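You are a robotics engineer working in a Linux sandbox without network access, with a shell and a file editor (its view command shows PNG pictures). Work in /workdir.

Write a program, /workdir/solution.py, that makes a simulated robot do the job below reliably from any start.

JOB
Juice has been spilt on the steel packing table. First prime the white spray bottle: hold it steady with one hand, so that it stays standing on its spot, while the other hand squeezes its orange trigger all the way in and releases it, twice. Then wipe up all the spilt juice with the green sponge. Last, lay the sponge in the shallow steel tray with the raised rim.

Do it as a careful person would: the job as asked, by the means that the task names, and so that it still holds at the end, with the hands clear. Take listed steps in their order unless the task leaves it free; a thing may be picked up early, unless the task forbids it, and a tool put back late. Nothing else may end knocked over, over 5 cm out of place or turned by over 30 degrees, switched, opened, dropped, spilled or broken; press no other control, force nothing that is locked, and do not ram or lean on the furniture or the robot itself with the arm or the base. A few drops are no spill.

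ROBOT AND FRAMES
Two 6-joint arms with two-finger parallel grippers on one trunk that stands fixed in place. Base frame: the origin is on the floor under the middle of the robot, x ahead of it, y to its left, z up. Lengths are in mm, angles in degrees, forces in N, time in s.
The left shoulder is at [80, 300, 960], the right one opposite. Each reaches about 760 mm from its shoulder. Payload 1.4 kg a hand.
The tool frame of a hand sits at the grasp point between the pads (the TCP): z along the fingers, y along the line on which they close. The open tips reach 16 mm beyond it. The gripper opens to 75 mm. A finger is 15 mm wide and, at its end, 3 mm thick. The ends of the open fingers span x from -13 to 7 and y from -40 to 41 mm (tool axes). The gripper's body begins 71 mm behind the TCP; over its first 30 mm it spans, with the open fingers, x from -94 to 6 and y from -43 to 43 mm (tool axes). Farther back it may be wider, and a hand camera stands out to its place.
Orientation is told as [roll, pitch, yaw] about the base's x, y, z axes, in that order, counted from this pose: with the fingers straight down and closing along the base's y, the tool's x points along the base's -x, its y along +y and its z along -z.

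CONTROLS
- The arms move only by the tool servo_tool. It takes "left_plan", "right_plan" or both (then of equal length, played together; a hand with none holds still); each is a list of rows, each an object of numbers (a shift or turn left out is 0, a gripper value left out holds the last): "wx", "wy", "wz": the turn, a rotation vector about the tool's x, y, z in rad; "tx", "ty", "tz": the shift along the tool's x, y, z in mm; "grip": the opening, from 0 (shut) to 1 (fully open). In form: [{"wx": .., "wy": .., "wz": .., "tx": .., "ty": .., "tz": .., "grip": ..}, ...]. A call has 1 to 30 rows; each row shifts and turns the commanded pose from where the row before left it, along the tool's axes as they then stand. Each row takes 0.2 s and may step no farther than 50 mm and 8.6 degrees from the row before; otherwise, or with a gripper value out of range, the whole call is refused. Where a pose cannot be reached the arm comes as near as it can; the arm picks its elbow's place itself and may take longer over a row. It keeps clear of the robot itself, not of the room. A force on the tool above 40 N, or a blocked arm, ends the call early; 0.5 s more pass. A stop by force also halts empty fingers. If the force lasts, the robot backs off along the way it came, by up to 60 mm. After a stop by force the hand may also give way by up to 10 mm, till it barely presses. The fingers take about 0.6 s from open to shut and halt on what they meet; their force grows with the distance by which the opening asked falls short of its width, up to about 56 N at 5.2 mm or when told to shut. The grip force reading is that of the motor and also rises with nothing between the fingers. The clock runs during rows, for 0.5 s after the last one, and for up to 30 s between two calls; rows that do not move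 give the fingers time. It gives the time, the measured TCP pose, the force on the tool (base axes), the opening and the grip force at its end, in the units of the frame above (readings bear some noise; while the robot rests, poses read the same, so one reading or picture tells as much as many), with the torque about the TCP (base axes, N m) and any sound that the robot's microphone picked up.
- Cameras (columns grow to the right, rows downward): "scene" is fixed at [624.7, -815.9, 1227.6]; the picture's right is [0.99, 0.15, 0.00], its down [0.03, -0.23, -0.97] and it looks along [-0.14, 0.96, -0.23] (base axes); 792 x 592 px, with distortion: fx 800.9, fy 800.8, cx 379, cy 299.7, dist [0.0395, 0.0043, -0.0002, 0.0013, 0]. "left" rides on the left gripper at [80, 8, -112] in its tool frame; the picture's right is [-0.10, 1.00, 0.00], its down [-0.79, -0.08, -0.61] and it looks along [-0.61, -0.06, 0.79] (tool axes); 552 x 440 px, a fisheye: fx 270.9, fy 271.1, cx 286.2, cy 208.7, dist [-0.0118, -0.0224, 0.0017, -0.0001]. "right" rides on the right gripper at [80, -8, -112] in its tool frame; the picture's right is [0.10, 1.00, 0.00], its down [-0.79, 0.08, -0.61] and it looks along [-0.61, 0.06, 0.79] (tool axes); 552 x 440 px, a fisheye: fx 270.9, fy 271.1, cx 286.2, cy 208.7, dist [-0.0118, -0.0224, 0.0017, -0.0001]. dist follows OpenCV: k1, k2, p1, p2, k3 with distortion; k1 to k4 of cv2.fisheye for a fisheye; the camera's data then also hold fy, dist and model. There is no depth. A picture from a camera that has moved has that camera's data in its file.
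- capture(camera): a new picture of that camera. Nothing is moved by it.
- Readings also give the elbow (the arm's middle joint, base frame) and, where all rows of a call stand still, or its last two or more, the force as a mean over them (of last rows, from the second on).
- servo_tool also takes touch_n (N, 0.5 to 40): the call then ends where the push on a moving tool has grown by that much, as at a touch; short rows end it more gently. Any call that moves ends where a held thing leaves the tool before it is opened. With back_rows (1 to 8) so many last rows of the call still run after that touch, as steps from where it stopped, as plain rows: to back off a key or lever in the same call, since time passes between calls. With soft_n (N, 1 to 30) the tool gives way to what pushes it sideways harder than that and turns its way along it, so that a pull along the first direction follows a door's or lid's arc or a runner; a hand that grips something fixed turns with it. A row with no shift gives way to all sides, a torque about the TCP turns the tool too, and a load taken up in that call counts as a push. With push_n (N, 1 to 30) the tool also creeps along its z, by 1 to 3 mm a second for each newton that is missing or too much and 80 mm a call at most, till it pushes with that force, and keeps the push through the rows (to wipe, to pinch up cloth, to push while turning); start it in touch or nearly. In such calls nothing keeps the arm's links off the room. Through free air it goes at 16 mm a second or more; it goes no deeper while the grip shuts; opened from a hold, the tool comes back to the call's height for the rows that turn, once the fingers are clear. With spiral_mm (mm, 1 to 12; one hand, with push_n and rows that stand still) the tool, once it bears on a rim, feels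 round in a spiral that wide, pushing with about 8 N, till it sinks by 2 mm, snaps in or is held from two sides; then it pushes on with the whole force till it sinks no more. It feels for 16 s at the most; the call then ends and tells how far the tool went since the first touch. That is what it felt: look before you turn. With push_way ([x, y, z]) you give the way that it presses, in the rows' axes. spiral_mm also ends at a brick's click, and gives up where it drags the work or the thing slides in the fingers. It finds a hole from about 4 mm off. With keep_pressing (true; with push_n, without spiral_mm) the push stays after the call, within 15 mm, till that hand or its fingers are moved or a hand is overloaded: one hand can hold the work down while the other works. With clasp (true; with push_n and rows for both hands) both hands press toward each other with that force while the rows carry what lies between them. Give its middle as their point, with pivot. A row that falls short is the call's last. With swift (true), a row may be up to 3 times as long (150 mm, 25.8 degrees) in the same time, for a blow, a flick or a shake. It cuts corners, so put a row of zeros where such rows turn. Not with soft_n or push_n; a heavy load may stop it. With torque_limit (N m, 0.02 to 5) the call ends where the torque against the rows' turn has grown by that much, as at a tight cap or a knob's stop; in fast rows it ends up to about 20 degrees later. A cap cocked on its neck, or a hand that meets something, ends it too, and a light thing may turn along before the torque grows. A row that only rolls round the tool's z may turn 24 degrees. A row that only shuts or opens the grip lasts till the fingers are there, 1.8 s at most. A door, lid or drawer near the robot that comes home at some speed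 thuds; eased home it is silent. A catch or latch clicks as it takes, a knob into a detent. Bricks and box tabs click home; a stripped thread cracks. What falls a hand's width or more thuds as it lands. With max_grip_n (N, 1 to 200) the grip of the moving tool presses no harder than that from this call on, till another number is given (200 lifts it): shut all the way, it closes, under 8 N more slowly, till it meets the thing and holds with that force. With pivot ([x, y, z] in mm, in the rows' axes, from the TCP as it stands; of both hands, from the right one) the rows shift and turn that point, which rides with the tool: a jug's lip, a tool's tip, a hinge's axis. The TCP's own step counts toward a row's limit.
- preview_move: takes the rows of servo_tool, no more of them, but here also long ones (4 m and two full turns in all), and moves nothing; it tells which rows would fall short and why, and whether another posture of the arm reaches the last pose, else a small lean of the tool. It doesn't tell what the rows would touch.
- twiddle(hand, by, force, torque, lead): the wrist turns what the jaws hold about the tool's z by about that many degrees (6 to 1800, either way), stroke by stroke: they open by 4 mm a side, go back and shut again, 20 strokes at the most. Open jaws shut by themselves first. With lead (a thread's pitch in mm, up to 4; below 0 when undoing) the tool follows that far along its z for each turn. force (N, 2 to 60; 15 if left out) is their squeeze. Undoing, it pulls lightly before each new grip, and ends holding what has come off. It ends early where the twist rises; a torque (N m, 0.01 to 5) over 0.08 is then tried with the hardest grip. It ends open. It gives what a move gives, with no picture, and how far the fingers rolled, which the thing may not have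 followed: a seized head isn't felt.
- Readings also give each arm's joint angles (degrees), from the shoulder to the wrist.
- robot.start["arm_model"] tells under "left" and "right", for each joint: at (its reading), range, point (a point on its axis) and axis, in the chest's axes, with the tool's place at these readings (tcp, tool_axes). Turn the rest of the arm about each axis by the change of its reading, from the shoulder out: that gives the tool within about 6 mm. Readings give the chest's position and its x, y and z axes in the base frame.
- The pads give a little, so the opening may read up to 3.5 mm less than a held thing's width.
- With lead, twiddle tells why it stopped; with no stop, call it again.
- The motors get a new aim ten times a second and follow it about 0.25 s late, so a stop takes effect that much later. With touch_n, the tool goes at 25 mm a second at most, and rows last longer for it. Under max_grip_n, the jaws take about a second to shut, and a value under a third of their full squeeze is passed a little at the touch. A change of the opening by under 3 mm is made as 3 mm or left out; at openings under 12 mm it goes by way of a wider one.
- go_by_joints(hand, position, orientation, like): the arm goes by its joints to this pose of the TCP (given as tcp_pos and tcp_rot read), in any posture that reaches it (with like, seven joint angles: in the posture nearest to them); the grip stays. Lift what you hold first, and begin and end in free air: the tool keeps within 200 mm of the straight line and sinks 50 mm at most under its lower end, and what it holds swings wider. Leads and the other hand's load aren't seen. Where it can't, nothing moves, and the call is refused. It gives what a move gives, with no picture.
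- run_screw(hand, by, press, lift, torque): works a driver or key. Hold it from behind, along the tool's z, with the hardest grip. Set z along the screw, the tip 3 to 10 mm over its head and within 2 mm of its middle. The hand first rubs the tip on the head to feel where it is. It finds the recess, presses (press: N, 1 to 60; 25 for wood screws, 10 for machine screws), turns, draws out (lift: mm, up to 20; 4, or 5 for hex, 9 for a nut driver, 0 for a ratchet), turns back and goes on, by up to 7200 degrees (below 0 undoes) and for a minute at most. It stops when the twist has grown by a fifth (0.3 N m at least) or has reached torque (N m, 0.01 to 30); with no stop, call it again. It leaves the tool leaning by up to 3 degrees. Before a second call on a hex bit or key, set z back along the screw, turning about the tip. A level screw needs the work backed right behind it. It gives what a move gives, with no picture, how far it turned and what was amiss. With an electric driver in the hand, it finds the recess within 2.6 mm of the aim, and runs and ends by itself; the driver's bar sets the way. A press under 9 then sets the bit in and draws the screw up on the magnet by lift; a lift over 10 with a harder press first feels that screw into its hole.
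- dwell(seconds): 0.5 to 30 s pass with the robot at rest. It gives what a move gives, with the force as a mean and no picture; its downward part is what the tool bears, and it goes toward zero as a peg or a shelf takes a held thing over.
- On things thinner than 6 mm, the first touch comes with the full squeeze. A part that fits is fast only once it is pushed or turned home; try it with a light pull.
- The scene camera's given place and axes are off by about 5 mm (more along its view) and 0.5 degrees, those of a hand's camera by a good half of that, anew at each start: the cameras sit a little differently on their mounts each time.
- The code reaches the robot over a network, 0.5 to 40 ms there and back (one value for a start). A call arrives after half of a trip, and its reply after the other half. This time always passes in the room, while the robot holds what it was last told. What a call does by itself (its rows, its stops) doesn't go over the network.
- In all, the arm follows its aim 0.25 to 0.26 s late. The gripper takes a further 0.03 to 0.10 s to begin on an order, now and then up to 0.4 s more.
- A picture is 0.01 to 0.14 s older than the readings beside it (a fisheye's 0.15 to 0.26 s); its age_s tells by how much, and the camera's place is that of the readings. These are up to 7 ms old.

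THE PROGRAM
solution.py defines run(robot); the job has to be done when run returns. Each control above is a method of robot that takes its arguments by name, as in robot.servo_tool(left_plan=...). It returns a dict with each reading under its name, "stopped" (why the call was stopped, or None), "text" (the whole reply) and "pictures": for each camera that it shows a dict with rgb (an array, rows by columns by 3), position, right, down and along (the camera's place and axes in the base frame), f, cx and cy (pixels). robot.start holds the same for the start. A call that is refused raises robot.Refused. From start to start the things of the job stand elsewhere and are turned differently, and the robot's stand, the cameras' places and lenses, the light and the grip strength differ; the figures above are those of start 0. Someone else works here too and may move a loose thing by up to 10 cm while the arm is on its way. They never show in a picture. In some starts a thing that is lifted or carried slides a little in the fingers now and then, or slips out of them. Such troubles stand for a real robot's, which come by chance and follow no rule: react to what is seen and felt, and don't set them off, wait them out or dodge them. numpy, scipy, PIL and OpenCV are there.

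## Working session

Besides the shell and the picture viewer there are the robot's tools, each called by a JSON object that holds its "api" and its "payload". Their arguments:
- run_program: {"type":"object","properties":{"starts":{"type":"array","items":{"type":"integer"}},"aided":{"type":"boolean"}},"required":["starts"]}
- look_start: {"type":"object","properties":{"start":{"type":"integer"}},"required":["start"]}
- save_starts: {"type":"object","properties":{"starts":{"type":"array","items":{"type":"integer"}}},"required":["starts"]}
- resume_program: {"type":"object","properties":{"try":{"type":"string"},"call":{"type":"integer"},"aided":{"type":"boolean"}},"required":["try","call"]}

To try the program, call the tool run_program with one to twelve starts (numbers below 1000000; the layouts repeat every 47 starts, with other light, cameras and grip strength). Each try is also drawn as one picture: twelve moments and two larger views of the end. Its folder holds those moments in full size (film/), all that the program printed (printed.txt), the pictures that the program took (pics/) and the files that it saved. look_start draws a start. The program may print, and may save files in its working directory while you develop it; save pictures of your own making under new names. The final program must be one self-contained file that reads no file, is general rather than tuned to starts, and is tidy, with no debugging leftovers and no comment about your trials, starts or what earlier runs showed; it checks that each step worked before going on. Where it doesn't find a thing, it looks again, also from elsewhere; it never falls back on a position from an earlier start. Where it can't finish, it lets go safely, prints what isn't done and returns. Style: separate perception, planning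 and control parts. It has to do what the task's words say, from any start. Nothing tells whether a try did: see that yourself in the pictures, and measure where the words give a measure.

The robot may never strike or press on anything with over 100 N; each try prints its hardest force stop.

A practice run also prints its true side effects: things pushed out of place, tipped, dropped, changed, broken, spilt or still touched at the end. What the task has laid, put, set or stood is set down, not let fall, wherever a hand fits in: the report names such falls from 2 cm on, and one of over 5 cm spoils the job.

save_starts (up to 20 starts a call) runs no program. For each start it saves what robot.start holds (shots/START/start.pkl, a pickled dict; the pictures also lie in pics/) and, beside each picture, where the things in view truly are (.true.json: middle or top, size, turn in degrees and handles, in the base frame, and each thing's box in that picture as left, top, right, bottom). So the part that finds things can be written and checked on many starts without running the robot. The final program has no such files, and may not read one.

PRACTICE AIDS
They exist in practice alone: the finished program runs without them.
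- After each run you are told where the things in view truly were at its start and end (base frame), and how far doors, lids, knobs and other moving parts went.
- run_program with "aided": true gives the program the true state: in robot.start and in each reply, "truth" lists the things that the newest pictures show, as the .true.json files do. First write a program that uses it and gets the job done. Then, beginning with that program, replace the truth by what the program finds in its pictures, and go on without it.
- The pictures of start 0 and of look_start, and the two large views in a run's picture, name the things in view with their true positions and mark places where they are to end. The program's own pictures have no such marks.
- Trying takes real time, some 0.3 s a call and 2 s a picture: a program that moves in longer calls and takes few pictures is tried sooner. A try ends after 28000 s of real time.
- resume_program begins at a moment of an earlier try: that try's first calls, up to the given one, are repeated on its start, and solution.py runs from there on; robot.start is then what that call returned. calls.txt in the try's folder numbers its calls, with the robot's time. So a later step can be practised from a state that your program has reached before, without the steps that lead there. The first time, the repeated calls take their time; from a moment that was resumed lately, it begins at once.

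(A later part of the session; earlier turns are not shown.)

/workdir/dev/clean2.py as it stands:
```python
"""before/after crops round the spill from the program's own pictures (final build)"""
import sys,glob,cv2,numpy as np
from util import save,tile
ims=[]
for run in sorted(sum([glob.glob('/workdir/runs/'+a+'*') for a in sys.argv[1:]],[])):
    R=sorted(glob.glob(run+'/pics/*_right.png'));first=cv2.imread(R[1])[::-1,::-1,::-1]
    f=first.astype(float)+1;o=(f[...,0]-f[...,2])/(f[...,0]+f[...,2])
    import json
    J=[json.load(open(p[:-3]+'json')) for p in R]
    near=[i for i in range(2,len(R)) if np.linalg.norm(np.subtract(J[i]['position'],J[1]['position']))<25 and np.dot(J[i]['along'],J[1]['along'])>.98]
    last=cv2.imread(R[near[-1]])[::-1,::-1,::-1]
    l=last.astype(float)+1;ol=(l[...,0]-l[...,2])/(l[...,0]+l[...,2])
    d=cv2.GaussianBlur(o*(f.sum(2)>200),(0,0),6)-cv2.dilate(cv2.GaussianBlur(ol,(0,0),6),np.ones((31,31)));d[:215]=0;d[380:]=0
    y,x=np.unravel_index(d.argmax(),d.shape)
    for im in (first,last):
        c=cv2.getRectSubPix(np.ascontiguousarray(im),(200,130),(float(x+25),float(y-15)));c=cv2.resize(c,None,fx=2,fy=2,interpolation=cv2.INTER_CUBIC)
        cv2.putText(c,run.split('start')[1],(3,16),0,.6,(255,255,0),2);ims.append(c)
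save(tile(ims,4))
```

View /workdir/runs/043_start415/film.png

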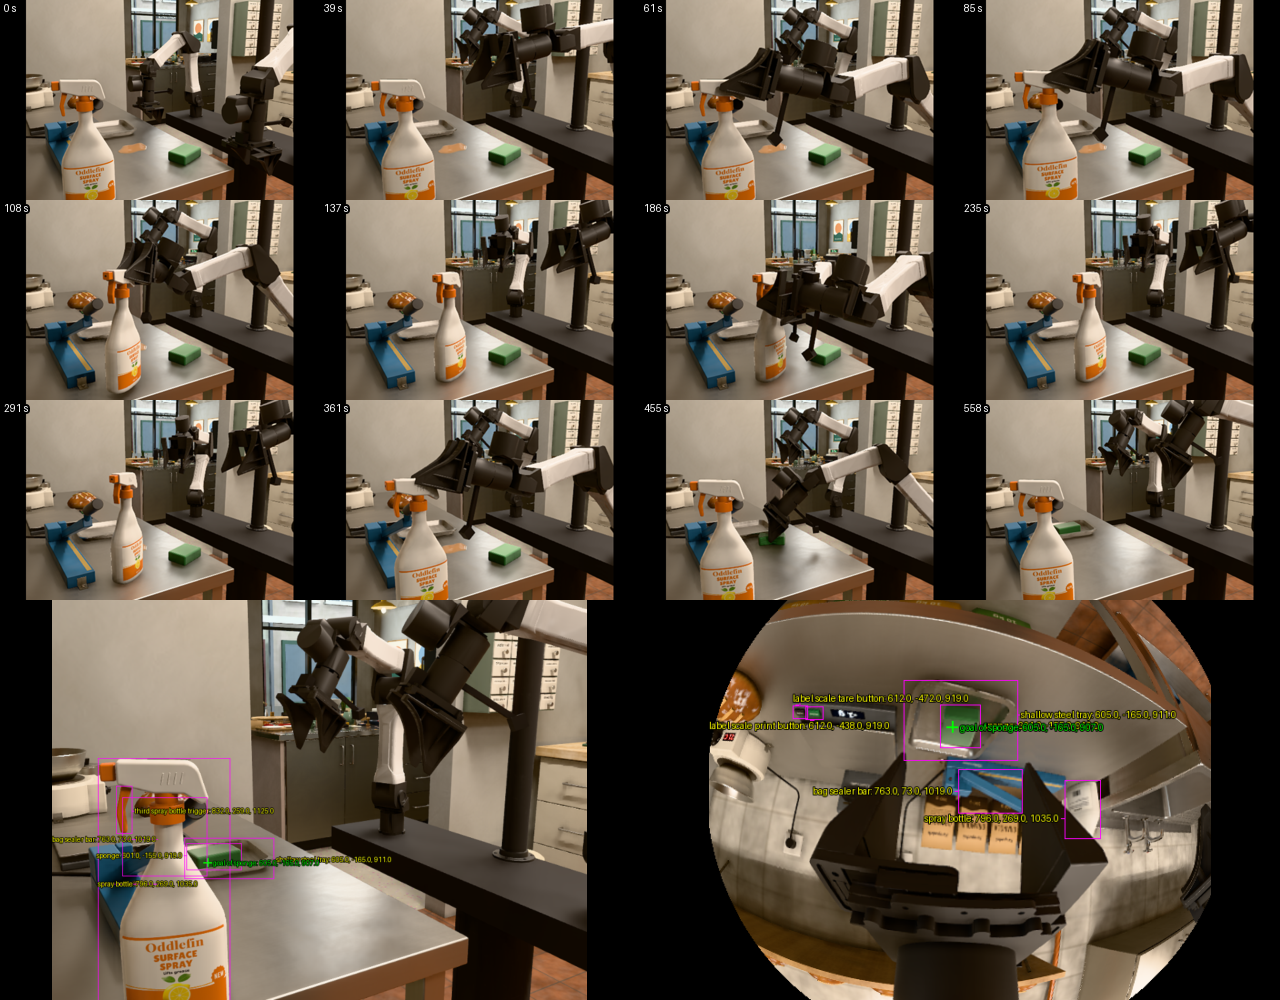

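View /tmp/v043.png

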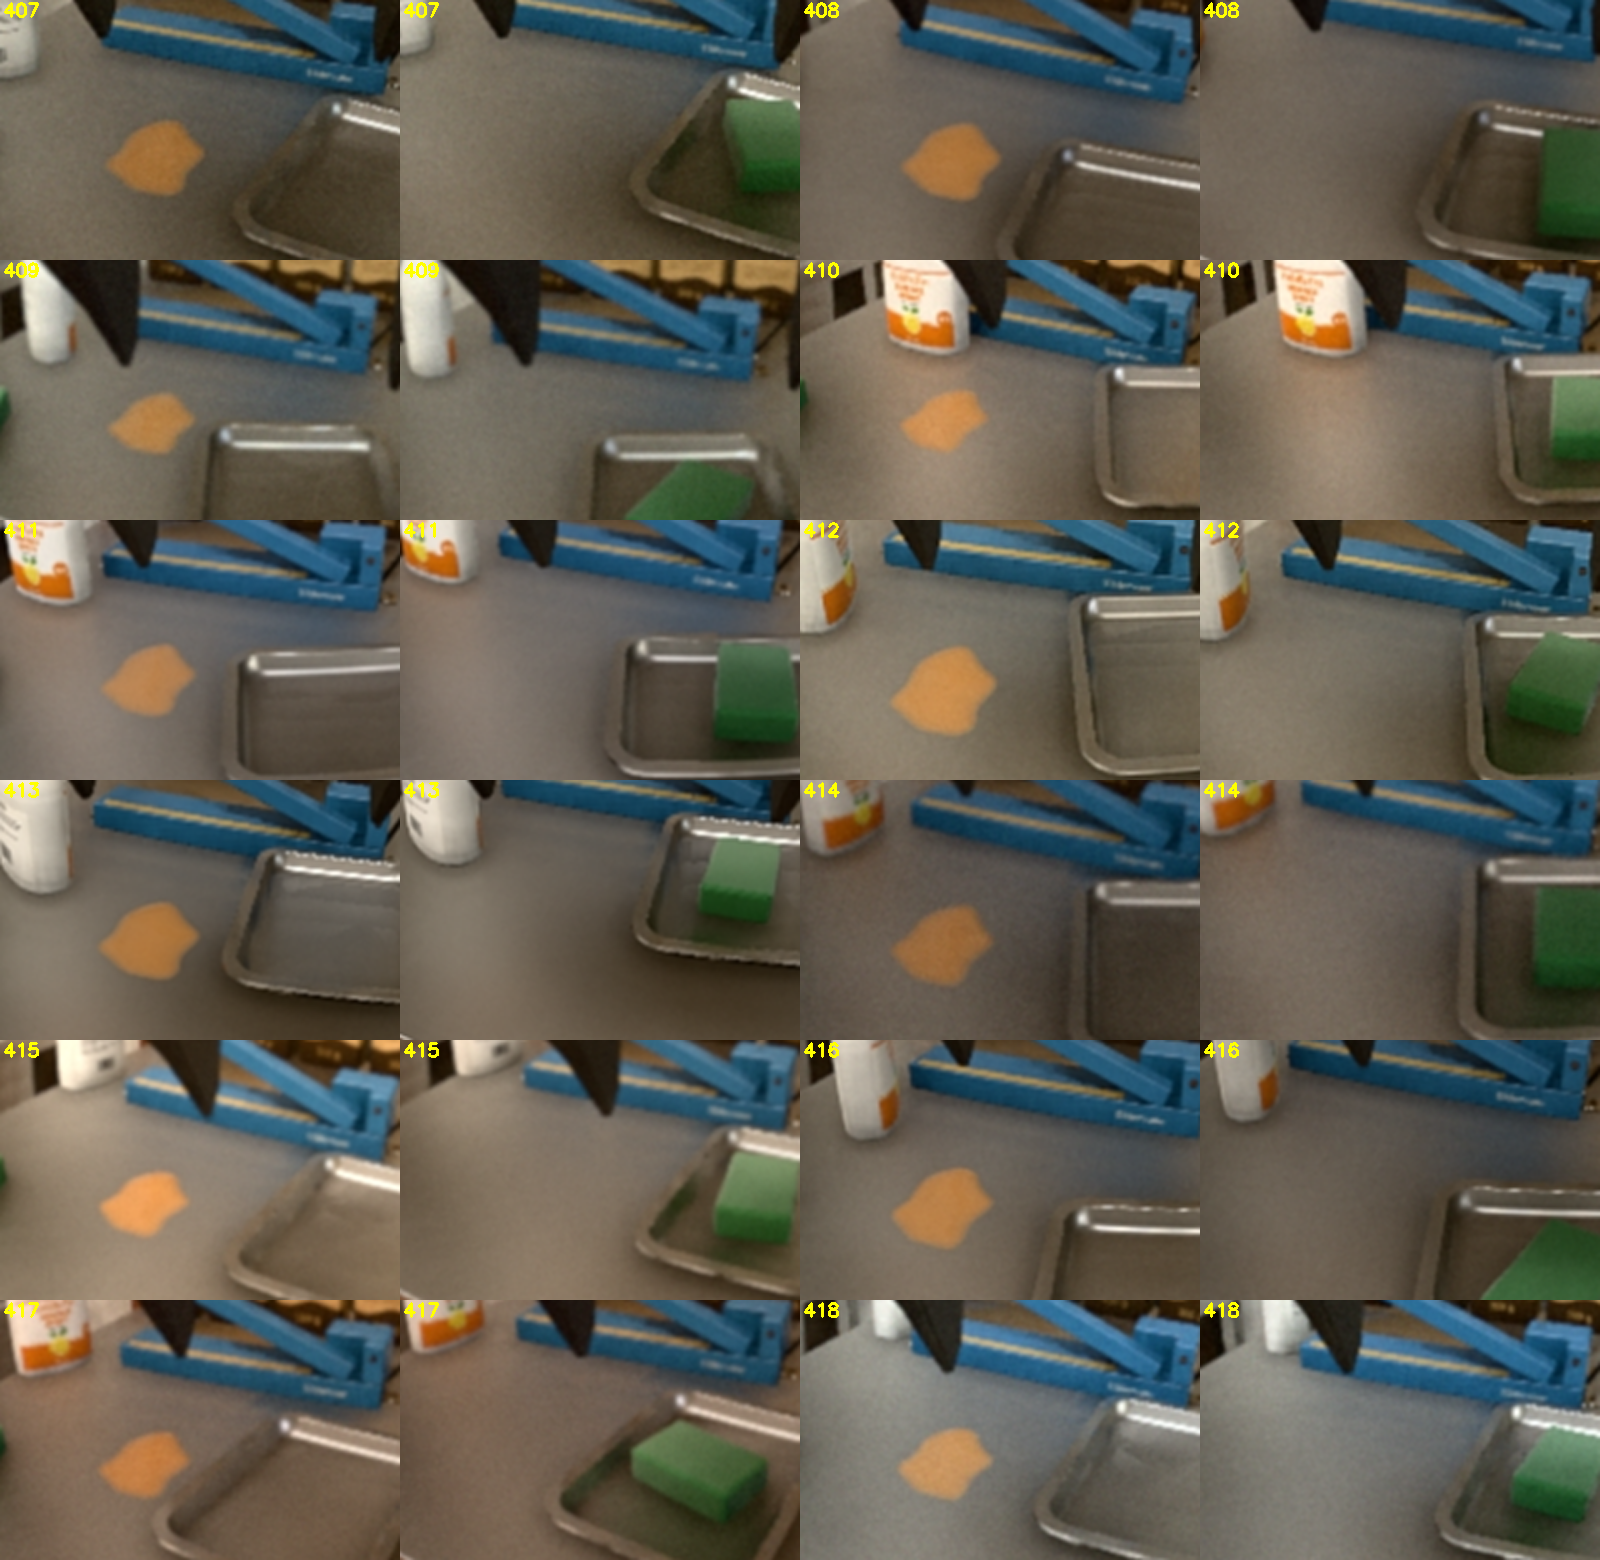

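{"api": "run_program", "payload": {"starts": [419,420,421,422,423,424,425,426,427,428,429]}}

```text
start 419: the program ran to its end; ended at 252 s after 159 calls; force stops 0; side effects: none; picture: runs/044_start419/film.png
truly, at the start (base frame, mm): spray bottle middle [644.0, 120.0, 1035.0], turned -119.0 degrees; third spray bottle trigger middle [662.0, 152.0, 1125.0], turned to -0.0 degrees (shut 0.0, open 20.0); sponge middle [480.0, 80.0, 915.0]; shallow steel tray middle [558.0, -260.0, 911.0], turned 171.0 degrees; label scale print button middle [534.0, -538.0, 919.0], slid to -0.0 (shut 0.0, open 3.0); label scale tare button middle [534.0, -572.0, 919.0], slid to -0.0 (shut 0.0, open 3.0); label scale middle [644.0, -480.0, 909.0], turned -90.0 degrees; label scale pan middle [668.0, -480.0, 929.0], slid to 0.2 (shut 0.0, open 9.0)
truly, at the end (base frame, mm): spray bottle middle [644.0, 120.0, 1035.0], turned -119.0 degrees; third spray bottle trigger middle [662.0, 152.0, 1125.0], turned to -0.0 degrees (shut 0.0, open 20.0); sponge middle [558.0, -253.0, 919.0]; shallow steel tray middle [558.0, -260.0, 911.0], turned 171.0 degrees; bag sealer bar middle [763.0, -27.0, 1019.0], turned to 22.0 degrees (shut 0.0, open 22.0); label scale print button middle [534.0, -538.0, 919.0], slid to -0.0 (shut 0.0, open 3.0)
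truly, parts that move: third spray bottle trigger turns from 0 (shut) to 20 (open) degrees: -0 at the start, -0 to 20 on the way, -0 at the end; label scale print button slides from 0 (shut) to 3 (open) mm: -0 at the start, -0 to -0 on the way, -0 at the end; label scale tare button slides from 0 (shut) to 3 (open) mm: -0 at the start, -0 to -0 on the way, -0 at the end; label scale pan slides from 0 (shut) to 9 (open) mm: 0.2 at the start, 0.2 to 0.2 on the way, 0.2 at the end; bag sealer bar turns from 0 (shut) to 22 (open) degrees: 22 at the start, 22 to 22 on the way, 22 at the end; stopcock turns from 90 (shut) to 0 (open) degrees: 0 at the start, 0 to 0 on the way, 0 at the end
Done.

start 420: the program ran to its end; ended at 272 s after 185 calls; force stops 0; side effects: none; picture: runs/044_start420/film.png
truly, at the start (base frame, mm): spray bottle middle [622.0, 168.0, 1035.0], turned 29.0 degrees; third spray bottle trigger middle [590.0, 150.0, 1125.0], turned to -0.0 degrees (shut 0.0, open 20.0); sponge middle [480.0, 130.0, 915.0]; shallow steel tray middle [512.0, -207.0, 911.0], turned 12.0 degrees; label scale print button middle [601.0, -488.0, 919.0], slid to -0.0 (shut 0.0, open 3.0); label scale tare button middle [601.0, -522.0, 919.0], slid to -0.0 (shut 0.0, open 3.0); label scale middle [711.0, -430.0, 909.0], turned -90.0 degrees
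truly, at the end (base frame, mm): spray bottle middle [620.0, 168.0, 1035.0], turned 30.0 degrees; third spray bottle trigger middle [588.0, 149.0, 1125.0], turned to -0.0 degrees (shut 0.0, open 20.0); sponge middle [521.0, -203.0, 919.0]; shallow steel tray middle [512.0, -207.0, 911.0], turned 12.0 degrees; bag sealer bar middle [763.0, 23.0, 1019.0], turned to 22.0 degrees (shut 0.0, open 22.0); label scale print button middle [601.0, -488.0, 919.0], slid to -0.0 (shut 0.0, open 3.0)
truly, parts that move: third spray bottle trigger turns from 0 (shut) to 20 (open) degrees: -0 at the start, -0 to 20 on the way, -0 at the end; label scale print button slides from 0 (shut) to 3 (open) mm: -0 at the start, -0 to -0 on the way, -0 at the end; label scale tare button slides from 0 (shut) to 3 (open) mm: -0 at the start, -0 to -0 on the way, -0 at the end; bag sealer bar turns from 0 (shut) to 22 (open) degrees: 22 at the start, 22 to 22 on the way, 22 at the end; stopcock turns from 90 (shut) to 0 (open) degrees: 0 at the start, 0 to 0 on the way, 0 at the end; label scale pan slides from 0 (shut) to 9 (open) mm: 0.2 at the start, 0.2 to 0.2 on the way, 0.2 at the end
Done.

start 421: the program ran to its end; ended at 263 s after 169 calls; force stops 0; side effects: none; picture: runs/044_start421/film.png
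truly, at the start (base frame, mm): spray bottle middle [602.0, 189.0, 1035.0], turned 170.0 degrees; third spray bottle trigger middle [638.0, 182.0, 1125.0], turned to -0.0 degrees (shut 0.0, open 20.0); sponge middle [480.0, 130.0, 915.0]; shallow steel tray middle [581.0, -189.0, 911.0], turned 162.0 degrees; label scale print button middle [612.0, -488.0, 919.0], slid to -0.0 (shut 0.0, open 3.0); label scale tare button middle [612.0, -522.0, 919.0], slid to -0.0 (shut 0.0, open 3.0); label scale middle [722.0, -430.0, 909.0], turned -90.0 degrees
truly, at the end (base frame, mm): spray bottle middle [607.0, 186.0, 1035.0], turned 174.0 degrees; third spray bottle trigger middle [644.0, 182.0, 1125.0], turned to -0.0 degrees (shut 0.0, open 20.0); sponge middle [583.0, -185.0, 919.0]; shallow steel tray middle [581.0, -189.0, 911.0], turned 162.0 degrees; bag sealer bar middle [763.0, 23.0, 1019.0], turned to 22.0 degrees (shut 0.0, open 22.0); label scale print button middle [612.0, -488.0, 919.0], slid to -0.0 (shut 0.0, open 3.0)
truly, parts that move: third spray bottle trigger turns from 0 (shut) to 20 (open) degrees: -0 at the start, -0 to 20 on the way, -0 at the end; label scale print button slides from 0 (shut) to 3 (open) mm: -0 at the start, -0 to -0 on the way, -0 at the end; label scale tare button slides from 0 (shut) to 3 (open) mm: -0 at the start, -0 to -0 on the way, -0 at the end; bag sealer bar turns from 0 (shut) to 22 (open) degrees: 22 at the start, 22 to 22 on the way, 22 at the end; stopcock turns from 90 (shut) to 0 (open) degrees: 0 at the start, 0 to 0 on the way, 0 at the end; label scale pan slides from 0 (shut) to 9 (open) mm: 0.2 at the start, 0.2 to 0.2 on the way, 0.2 at the end
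Done.

start 422: the program ran to its end; ended at 268 s after 174 calls; force stops 0; side effects: none; picture: runs/044_start422/film.png
truly, at the start (base frame, mm): spray bottle middle [608.0, 135.0, 1035.0], turned -85.0 degrees; third spray bottle trigger middle [605.0, 172.0, 1125.0], turned to -0.0 degrees (shut 0.0, open 20.0); sponge middle [480.0, 130.0, 915.0]; shallow steel tray middle [636.0, -176.0, 911.0], turned -4.0 degrees; label scale print button middle [596.0, -488.0, 919.0], slid to -0.0 (shut 0.0, open 3.0); label scale tare button middle [596.0, -522.0, 919.0], slid to -0.0 (shut 0.0, open 3.0); label scale middle [706.0, -430.0, 909.0], turned -90.0 degrees; label scale pan middle [730.0, -430.0, 929.0], slid to 0.2 (shut 0.0, open 9.0)
truly, at the end (base frame, mm): spray bottle middle [608.0, 135.0, 1035.0], turned -85.0 degrees; third spray bottle trigger middle [605.0, 171.0, 1125.0], turned to -0.0 degrees (shut 0.0, open 20.0); sponge middle [633.0, -173.0, 919.0]; shallow steel tray middle [636.0, -176.0, 911.0], turned -4.0 degrees; bag sealer bar middle [763.0, 23.0, 1019.0], turned to 22.0 degrees (shut 0.0, open 22.0); label scale print button middle [596.0, -488.0, 919.0], slid to -0.0 (shut 0.0, open 3.0)
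truly, parts that move: third spray bottle trigger turns from 0 (shut) to 20 (open) degrees: -0 at the start, -0 to 20 on the way, -0 at the end; label scale print button slides from 0 (shut) to 3 (open) mm: -0 at the start, -0 to -0 on the way, -0 at the end; label scale tare button slides from 0 (shut) to 3 (open) mm: -0 at the start, -0 to -0 on the way, -0 at the end; label scale pan slides from 0 (shut) to 9 (open) mm: 0.2 at the start, 0.2 to 0.2 on the way, 0.2 at the end; bag sealer bar turns from 0 (shut) to 22 (open) degrees: 22 at the start, 22 to 22 on the way, 22 at the end
Done.

start 423: the program ran to its end; ended at 397 s after 269 calls; force stops 0; side effects: none; picture: runs/044_start423/film.png
truly, at the start (base frame, mm): spray bottle middle [696.0, 127.0, 1035.0], turned -60.0 degrees; third spray bottle trigger middle [678.0, 159.0, 1125.0], turned to -0.0 degrees (shut 0.0, open 20.0); sponge middle [480.0, 180.0, 915.0]; shallow steel tray middle [595.0, -175.0, 911.0], turned 1.0 degrees; label scale print button middle [605.0, -438.0, 919.0], slid to -0.0 (shut 0.0, open 3.0); label scale tare button middle [605.0, -472.0, 919.0], slid to -0.0 (shut 0.0, open 3.0); label scale middle [715.0, -380.0, 909.0], turned -90.0 degrees; rye loaf middle [548.0, -650.0, 937.0], turned 20.0 degrees; label scale pan middle [739.0, -380.0, 929.0], slid to 0.2 (shut 0.0, open 9.0)
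truly, at the end (base frame, mm): spray bottle middle [686.0, 130.0, 1035.0], turned -63.0 degrees; third spray bottle trigger middle [669.0, 162.0, 1125.0], turned to -0.0 degrees (shut 0.0, open 20.0); sponge middle [598.0, -169.0, 919.0]; shallow steel tray middle [595.0, -175.0, 911.0], turned 1.0 degrees; label scale print button middle [605.0, -438.0, 919.0], slid to -0.0 (shut 0.0, open 3.0); bag sealer bar middle [763.0, 73.0, 1019.0], turned to 22.0 degrees (shut 0.0, open 22.0); label scale tare button middle [605.0, -472.0, 919.0], slid to -0.0 (shut 0.0, open 3.0); label scale middle [715.0, -380.0, 909.0], turned -90.0 degrees
truly, parts that move: third spray bottle trigger turns from 0 (shut) to 20 (open) degrees: -0 at the start, -0 to 20 on the way, -0 at the end; label scale print button slides from 0 (shut) to 3 (open) mm: -0 at the start, -0 to -0 on the way, -0 at the end; label scale tare button slides from 0 (shut) to 3 (open) mm: -0 at the start, -0 to -0 on the way, -0 at the end; label scale pan slides from 0 (shut) to 9 (open) mm: 0.2 at the start, 0.2 to 0.2 on the way, 0.2 at the end; bag sealer bar turns from 0 (shut) to 22 (open) degrees: 22 at the start, 22 to 22 on the way, 22 at the end; stopcock turns from 90 (shut) to 0 (open) degrees: 0 at the start, 0 to 0 on the way, 0 at the end
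The two hands cannot both get at the bottle as it stands; for the priming it is moved by 0 mm and turned by 60 degrees.
Done.

start 424: the program ran to its end; ended at 656 s after 496 calls; force stops 0; side effects: none; picture: runs/044_start424/film.png
truly, at the start (base frame, mm): spray bottle middle [821.0, 216.0, 1035.0], turned -172.0 degrees; third spray bottle trigger middle [858.0, 222.0, 1125.0], turned to -0.0 degrees (shut 0.0, open 20.0); sponge middle [480.0, 130.0, 915.0]; shallow steel tray middle [549.0, -190.0, 911.0], turned 176.0 degrees; label scale print button middle [606.0, -488.0, 919.0], slid to -0.0 (shut 0.0, open 3.0); label scale tare button middle [606.0, -522.0, 919.0], slid to -0.0 (shut 0.0, open 3.0); label scale middle [716.0, -430.0, 909.0], turned -90.0 degrees
truly, at the end (base frame, mm): spray bottle middle [806.0, 213.0, 1035.0], turned -174.0 degrees; third spray bottle trigger middle [842.0, 217.0, 1125.0], turned to -0.0 degrees (shut 0.0, open 20.0); sponge middle [550.0, -189.0, 919.0]; shallow steel tray middle [549.0, -190.0, 911.0], turned 176.0 degrees; bag sealer bar middle [763.0, 23.0, 1019.0], turned to 22.0 degrees (shut 0.0, open 22.0); label scale print button middle [606.0, -488.0, 919.0], slid to -0.0 (shut 0.0, open 3.0)
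truly, parts that move: third spray bottle trigger turns from 0 (shut) to 20 (open) degrees: -0 at the start, -0 to 20 on the way, -0 at the end; label scale print button slides from 0 (shut) to 3 (open) mm: -0 at the start, -0 to -0 on the way, -0 at the end; label scale tare button slides from 0 (shut) to 3 (open) mm: -0 at the start, -0 to -0 on the way, -0 at the end; bag sealer bar turns from 0 (shut) to 22 (open) degrees: 22 at the start, 22 to 22 on the way, 22 at the end; stopcock turns from 90 (shut) to 0 (open) degrees: 0 at the start, 0 to 0 on the way, 0 at the end; label scale pan slides from 0 (shut) to 9 (open) mm: 0.2 at the start, 0.2 to 0.2 on the way, 0.2 at the end
The two hands cannot both get at the bottle as it stands; for the priming it is moved by 152 mm and turned by 30 degrees.
priming the bottle: the hand has not closed on the bottle
priming the bottle: the hand has not closed on the bottle
The two hands cannot both get at the bottle as it stands; for the priming it is moved by 27 mm and turned by 4 degrees.
Done.

start 425: the program ran to its end; ended at 264 s after 167 calls; force stops 0; side effects: none; picture: runs/044_start425/film.png
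truly, at the start (base frame, mm): spray bottle middle [604.0, 131.0, 1035.0], turned 10.0 degrees; third spray bottle trigger middle [567.0, 124.0, 1125.0], turned to -0.0 degrees (shut 0.0, open 20.0); sponge middle [480.0, 80.0, 915.0]; shallow steel tray middle [631.0, -234.0, 911.0], turned 176.0 degrees; label scale print button middle [614.0, -538.0, 919.0], slid to -0.0 (shut 0.0, open 3.0); label scale tare button middle [614.0, -572.0, 919.0], slid to -0.0 (shut 0.0, open 3.0)
truly, at the end (base frame, mm): spray bottle middle [603.0, 130.0, 1035.0], turned 12.0 degrees; third spray bottle trigger middle [567.0, 123.0, 1125.0], turned to -0.0 degrees (shut 0.0, open 20.0); sponge middle [632.0, -230.0, 919.0]; shallow steel tray middle [631.0, -234.0, 911.0], turned 176.0 degrees; bag sealer bar middle [763.0, -27.0, 1019.0], turned to 22.0 degrees (shut 0.0, open 22.0)
truly, parts that move: third spray bottle trigger turns from 0 (shut) to 20 (open) degrees: -0 at the start, -0 to 20 on the way, -0 at the end; label scale print button slides from 0 (shut) to 3 (open) mm: -0 at the start, -0 to -0 on the way, -0 at the end; label scale tare button slides from 0 (shut) to 3 (open) mm: -0 at the start, -0 to -0 on the way, -0 at the end; bag sealer bar turns from 0 (shut) to 22 (open) degrees: 22 at the start, 22 to 22 on the way, 22 at the end; label scale pan slides from 0 (shut) to 9 (open) mm: 0.2 at the start, 0.2 to 0.2 on the way, 0.2 at the end
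Done.

start 426: the program ran to its end; ended at 364 s after 257 calls; force stops 0; side effects: none; picture: runs/044_start426/film.png
truly, at the start (base frame, mm): spray bottle middle [651.0, 142.0, 1035.0], turned -140.0 degrees; third spray bottle trigger middle [679.0, 165.0, 1125.0], turned to -0.0 degrees (shut 0.0, open 20.0); sponge middle [430.0, 130.0, 915.0]; shallow steel tray middle [529.0, -197.0, 911.0], turned -1.0 degrees; label scale print button middle [562.0, -488.0, 919.0], slid to -0.0 (shut 0.0, open 3.0); label scale tare button middle [562.0, -522.0, 919.0], slid to -0.0 (shut 0.0, open 3.0); label scale middle [672.0, -430.0, 909.0], turned -90.0 degrees; label scale pan middle [696.0, -430.0, 929.0], slid to 0.2 (shut 0.0, open 9.0); bag sealer bar middle [713.0, 23.0, 1019.0], turned to 22.0 degrees (shut 0.0, open 22.0); rye loaf middle [505.0, -700.0, 937.0], turned 20.0 degrees
truly, at the end (base frame, mm): spray bottle middle [645.0, 144.0, 1035.0], turned -135.0 degrees; third spray bottle trigger middle [671.0, 170.0, 1125.0], turned to -0.0 degrees (shut 0.0, open 20.0); sponge middle [527.0, -194.0, 919.0]; shallow steel tray middle [529.0, -197.0, 911.0], turned -1.0 degrees; bag sealer bar middle [713.0, 23.0, 1019.0], turned to 22.0 degrees (shut 0.0, open 22.0); label scale print button middle [562.0, -488.0, 919.0], slid to -0.0 (shut 0.0, open 3.0); label scale tare button middle [562.0, -522.0, 919.0], slid to -0.0 (shut 0.0, open 3.0); label scale middle [672.0, -430.0, 909.0], turned -90.0 degrees
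truly, parts that move: third spray bottle trigger turns from 0 (shut) to 20 (open) degrees: -0 at the start, -0 to 20 on the way, -0 at the end; label scale print button slides from 0 (shut) to 3 (open) mm: -0 at the start, -0 to -0 on the way, -0 at the end; label scale tare button slides from 0 (shut) to 3 (open) mm: -0 at the start, -0 to -0 on the way, -0 at the end; label scale pan slides from 0 (shut) to 9 (open) mm: 0.2 at the start, 0.2 to 0.2 on the way, 0.2 at the end; bag sealer bar turns from 0 (shut) to 22 (open) degrees: 22 at the start, 22 to 22 on the way, 22 at the end; stopcock turns from 90 (shut) to 0 (open) degrees: 0 at the start, 0 to 0 on the way, 0 at the end
The two hands cannot both get at the bottle as it stands; for the priming it is moved by 0 mm and turned by 30 degrees.
Done.

start 427: the program ran to its end; ended at 322 s after 204 calls; force stops 0; side effects: none; picture: runs/044_start427/film.png
truly, at the start (base frame, mm): spray bottle middle [545.0, 195.0, 1035.0], turned 112.0 degrees; third spray bottle trigger middle [558.0, 161.0, 1125.0], turned to -0.0 degrees (shut 0.0, open 20.0); sponge middle [430.0, 180.0, 915.0]; shallow steel tray middle [568.0, -160.0, 911.0], turned 136.0 degrees; label scale print button middle [517.0, -471.0, 919.0], slid to -0.0 (shut 0.0, open 3.0); label scale tare button middle [517.0, -505.0, 919.0], slid to -0.0 (shut 0.0, open 3.0); label scale middle [627.0, -413.0, 909.0], turned -90.0 degrees; label scale pan middle [651.0, -413.0, 929.0], slid to 0.2 (shut 0.0, open 9.0); rye loaf middle [460.0, -683.0, 937.0], turned 20.0 degrees
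truly, at the end (base frame, mm): spray bottle middle [546.0, 193.0, 1035.0], turned 111.0 degrees; third spray bottle trigger middle [559.0, 159.0, 1125.0], turned to -0.0 degrees (shut 0.0, open 20.0); sponge middle [570.0, -164.0, 919.0]; shallow steel tray middle [568.0, -160.0, 911.0], turned 136.0 degrees; bag sealer bar middle [713.0, 73.0, 1019.0], turned to 22.0 degrees (shut 0.0, open 22.0); label scale print button middle [517.0, -471.0, 919.0], slid to -0.0 (shut 0.0, open 3.0); label scale middle [627.0, -413.0, 909.0], turned -90.0 degrees; label scale tare button middle [517.0, -505.0, 919.0], slid to -0.0 (shut 0.0, open 3.0); label scale pan middle [651.0, -413.0, 929.0], slid to 0.2 (shut 0.0, open 9.0)
truly, parts that move: third spray bottle trigger turns from 0 (shut) to 20 (open) degrees: -0 at the start, -0 to 20 on the way, -0 at the end; label scale print button slides from 0 (shut) to 3 (open) mm: -0 at the start, -0 to -0 on the way, -0 at the end; label scale tare button slides from 0 (shut) to 3 (open) mm: -0 at the start, -0 to -0 on the way, -0 at the end; label scale pan slides from 0 (shut) to 9 (open) mm: 0.2 at the start, 0.2 to 0.2 on the way, 0.2 at the end; bag sealer bar turns from 0 (shut) to 22 (open) degrees: 22 at the start, 22 to 22 on the way, 22 at the end
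The tray seems to have moved; the sponge is put back for a clear look at it.
laying the sponge in the tray: the sponge was stopped on its way
Done.

start 428: the program ran to its end; ended at 432 s after 296 calls; force stops 0; side effects: none; picture: runs/044_start428/film.png
truly, at the start (base frame, mm): spray bottle middle [665.0, 195.0, 1035.0], turned 146.0 degrees; third spray bottle trigger middle [696.0, 174.0, 1125.0], turned to -0.0 degrees (shut 0.0, open 20.0); sponge middle [530.0, 180.0, 915.0]; shallow steel tray middle [576.0, -115.0, 911.0], turned 1.0 degrees; label scale print button middle [594.0, -438.0, 919.0], slid to -0.0 (shut 0.0, open 3.0); label scale tare button middle [594.0, -472.0, 919.0], slid to -0.0 (shut 0.0, open 3.0); label scale middle [704.0, -380.0, 909.0], turned -90.0 degrees; label scale pan middle [728.0, -380.0, 929.0], slid to 0.2 (shut 0.0, open 9.0); rye loaf middle [537.0, -650.0, 937.0], turned 20.0 degrees
truly, at the end (base frame, mm): spray bottle middle [663.0, 197.0, 1035.0], turned 145.0 degrees; third spray bottle trigger middle [693.0, 176.0, 1125.0], turned to -0.0 degrees (shut 0.0, open 20.0); sponge middle [575.0, -111.0, 919.0]; shallow steel tray middle [576.0, -115.0, 911.0], turned 1.0 degrees; label scale print button middle [594.0, -438.0, 919.0], slid to -0.0 (shut 0.0, open 3.0); label scale tare button middle [594.0, -472.0, 919.0], slid to -0.0 (shut 0.0, open 3.0); label scale middle [704.0, -380.0, 909.0], turned -90.0 degrees; label scale pan middle [728.0, -380.0, 929.0], slid to 0.2 (shut 0.0, open 9.0)
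truly, parts that move: third spray bottle trigger turns from 0 (shut) to 20 (open) degrees: -0 at the start, -0 to 20 on the way, -0 at the end; label scale print button slides from 0 (shut) to 3 (open) mm: -0 at the start, -0 to -0 on the way, -0 at the end; label scale tare button slides from 0 (shut) to 3 (open) mm: -0 at the start, -0 to -0 on the way, -0 at the end; label scale pan slides from 0 (shut) to 9 (open) mm: 0.2 at the start, 0.2 to 0.2 on the way, 0.2 at the end; bag sealer bar turns from 0 (shut) to 22 (open) degrees: 22 at the start, 22 to 22 on the way, 22 at the end; stopcock turns from 90 (shut) to 0 (open) degrees: 0 at the start, 0 to 0 on the way, 0 at the end
The two hands cannot both get at the bottle as it stands; for the priming it is moved by 0 mm and turned by 75 degrees.
wiping up the juice: some juice is left
Done.

start 429: the program ran to its end; ended at 374 s after 266 calls; force stops 0; side effects: none; picture: runs/044_start429/film.png
truly, at the start (base frame, mm): spray bottle middle [635.0, 149.0, 1035.0], turned -172.0 degrees; third spray bottle trigger middle [672.0, 154.0, 1125.0], turned to -0.0 degrees (shut 0.0, open 20.0); sponge middle [480.0, 130.0, 915.0]; shallow steel tray middle [533.0, -191.0, 911.0], turned 164.0 degrees; label scale print button middle [594.0, -488.0, 919.0], slid to -0.0 (shut 0.0, open 3.0); label scale tare button middle [594.0, -522.0, 919.0], slid to -0.0 (shut 0.0, open 3.0); label scale middle [704.0, -430.0, 909.0], turned -90.0 degrees; label scale pan middle [728.0, -430.0, 929.0], slid to 0.2 (shut 0.0, open 9.0)
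truly, at the end (base frame, mm): spray bottle middle [636.0, 157.0, 1035.0], turned -172.0 degrees; third spray bottle trigger middle [673.0, 161.0, 1125.0], turned to -0.0 degrees (shut 0.0, open 20.0); sponge middle [540.0, -191.0, 919.0]; shallow steel tray middle [533.0, -191.0, 911.0], turned 164.0 degrees; label scale print button middle [594.0, -488.0, 919.0], slid to -0.0 (shut 0.0, open 3.0); bag sealer bar middle [763.0, 23.0, 1019.0], turned to 22.0 degrees (shut 0.0, open 22.0); label scale tare button middle [594.0, -522.0, 919.0], slid to -0.0 (shut 0.0, open 3.0)
truly, parts that move: third spray bottle trigger turns from 0 (shut) to 20 (open) degrees: -0 at the start, -0 to 20 on the way, -0 at the end; label scale print button slides from 0 (shut) to 3 (open) mm: -0 at the start, -0 to -0 on the way, -0 at the end; label scale tare button slides from 0 (shut) to 3 (open) mm: -0 at the start, -0 to -0 on the way, -0 at the end; label scale pan slides from 0 (shut) to 9 (open) mm: 0.2 at the start, 0.2 to 0.2 on the way, 0.2 at the end; bag sealer bar turns from 0 (shut) to 22 (open) degrees: 22 at the start, 22 to 22 on the way, 22 at the end; stopcock turns from 90 (shut) to 0 (open) degrees: 0 at the start, 0 to 0 on the way, 0 at the end
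The two hands cannot both get at the bottle as it stands; for the priming it is moved by 0 mm and turned by 30 degrees.
Done.
```

```bash
cd /workdir/dev && OMP_NUM_THREADS=1 python3 clean2.py 044 && cp /tmp/v.png /tmp/v044.png; cd ../runs/044_start427; sed -n 150,204p calls.txt | tr '\n' ';' | cut -c1-2500; echo; ls film; ls pics/*.png | tail -22 | tr '\n' ' '
```

```text
150 231.9 s servo_tool;151 231.9 s capture;152 233.4 s servo_tool;153 235.0 s servo_tool;154 239.9 s servo_tool;155 243.2 s servo_tool;156 243.2 s capture;157 245.5 s servo_tool;158 250.2 s servo_tool;159 251.2 s dwell;160 251.9 s servo_tool;161 253.1 s servo_tool;162 254.2 s servo_tool;163 255.5 s servo_tool;164 259.2 s servo_tool;165 259.2 s capture;166 259.4 s capture;167 267.0 s servo_tool;168 270.9 s servo_tool;169 270.9 s capture;170 272.7 s servo_tool;171 273.6 s servo_tool;172 274.5 s servo_tool;173 275.4 s servo_tool;174 275.4 s capture;175 276.6 s servo_tool;176 277.5 s servo_tool;177 278.4 s servo_tool;178 279.9 s servo_tool;179 280.8 s servo_tool;180 281.7 s servo_tool;181 282.6 s servo_tool;182 282.6 s capture;183 283.8 s servo_tool;184 284.7 s servo_tool;185 286.0 s servo_tool;186 287.5 s servo_tool;187 288.6 s servo_tool;188 293.7 s servo_tool;189 297.0 s servo_tool;190 297.0 s capture;191 300.5 s servo_tool;192 301.5 s dwell;193 302.4 s servo_tool;194 303.8 s servo_tool;195 304.9 s servo_tool;196 307.0 s servo_tool;197 309.4 s servo_tool;198 312.1 s servo_tool;199 312.1 s capture;200 312.3 s capture;201 315.8 s capture;202 316.0 s capture;203 321.6 s capture;204 321.9 s capture;

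00_0s.png
01_29s.png
02_47s.png
03_67s.png
04_87s.png
05_108s.png
06_142s.png
07_173s.png
08_204s.png
09_240s.png
10_282s.png
11_322s.png
pics/118_left.png pics/125_left.png pics/157_left.png pics/158_right.png pics/159_left.png pics/160_right.png pics/164_right.png pics/170_right.png pics/178_right.png pics/184_left.png pics/194_left.png pics/195_right.png pics/199_right.png pics/204_right.png pics/213_right.png pics/222_left.png pics/231_left.png pics/232_right.png pics/233_left.png pics/235_right.png pics/236_left.png pics/237_right.png 
```

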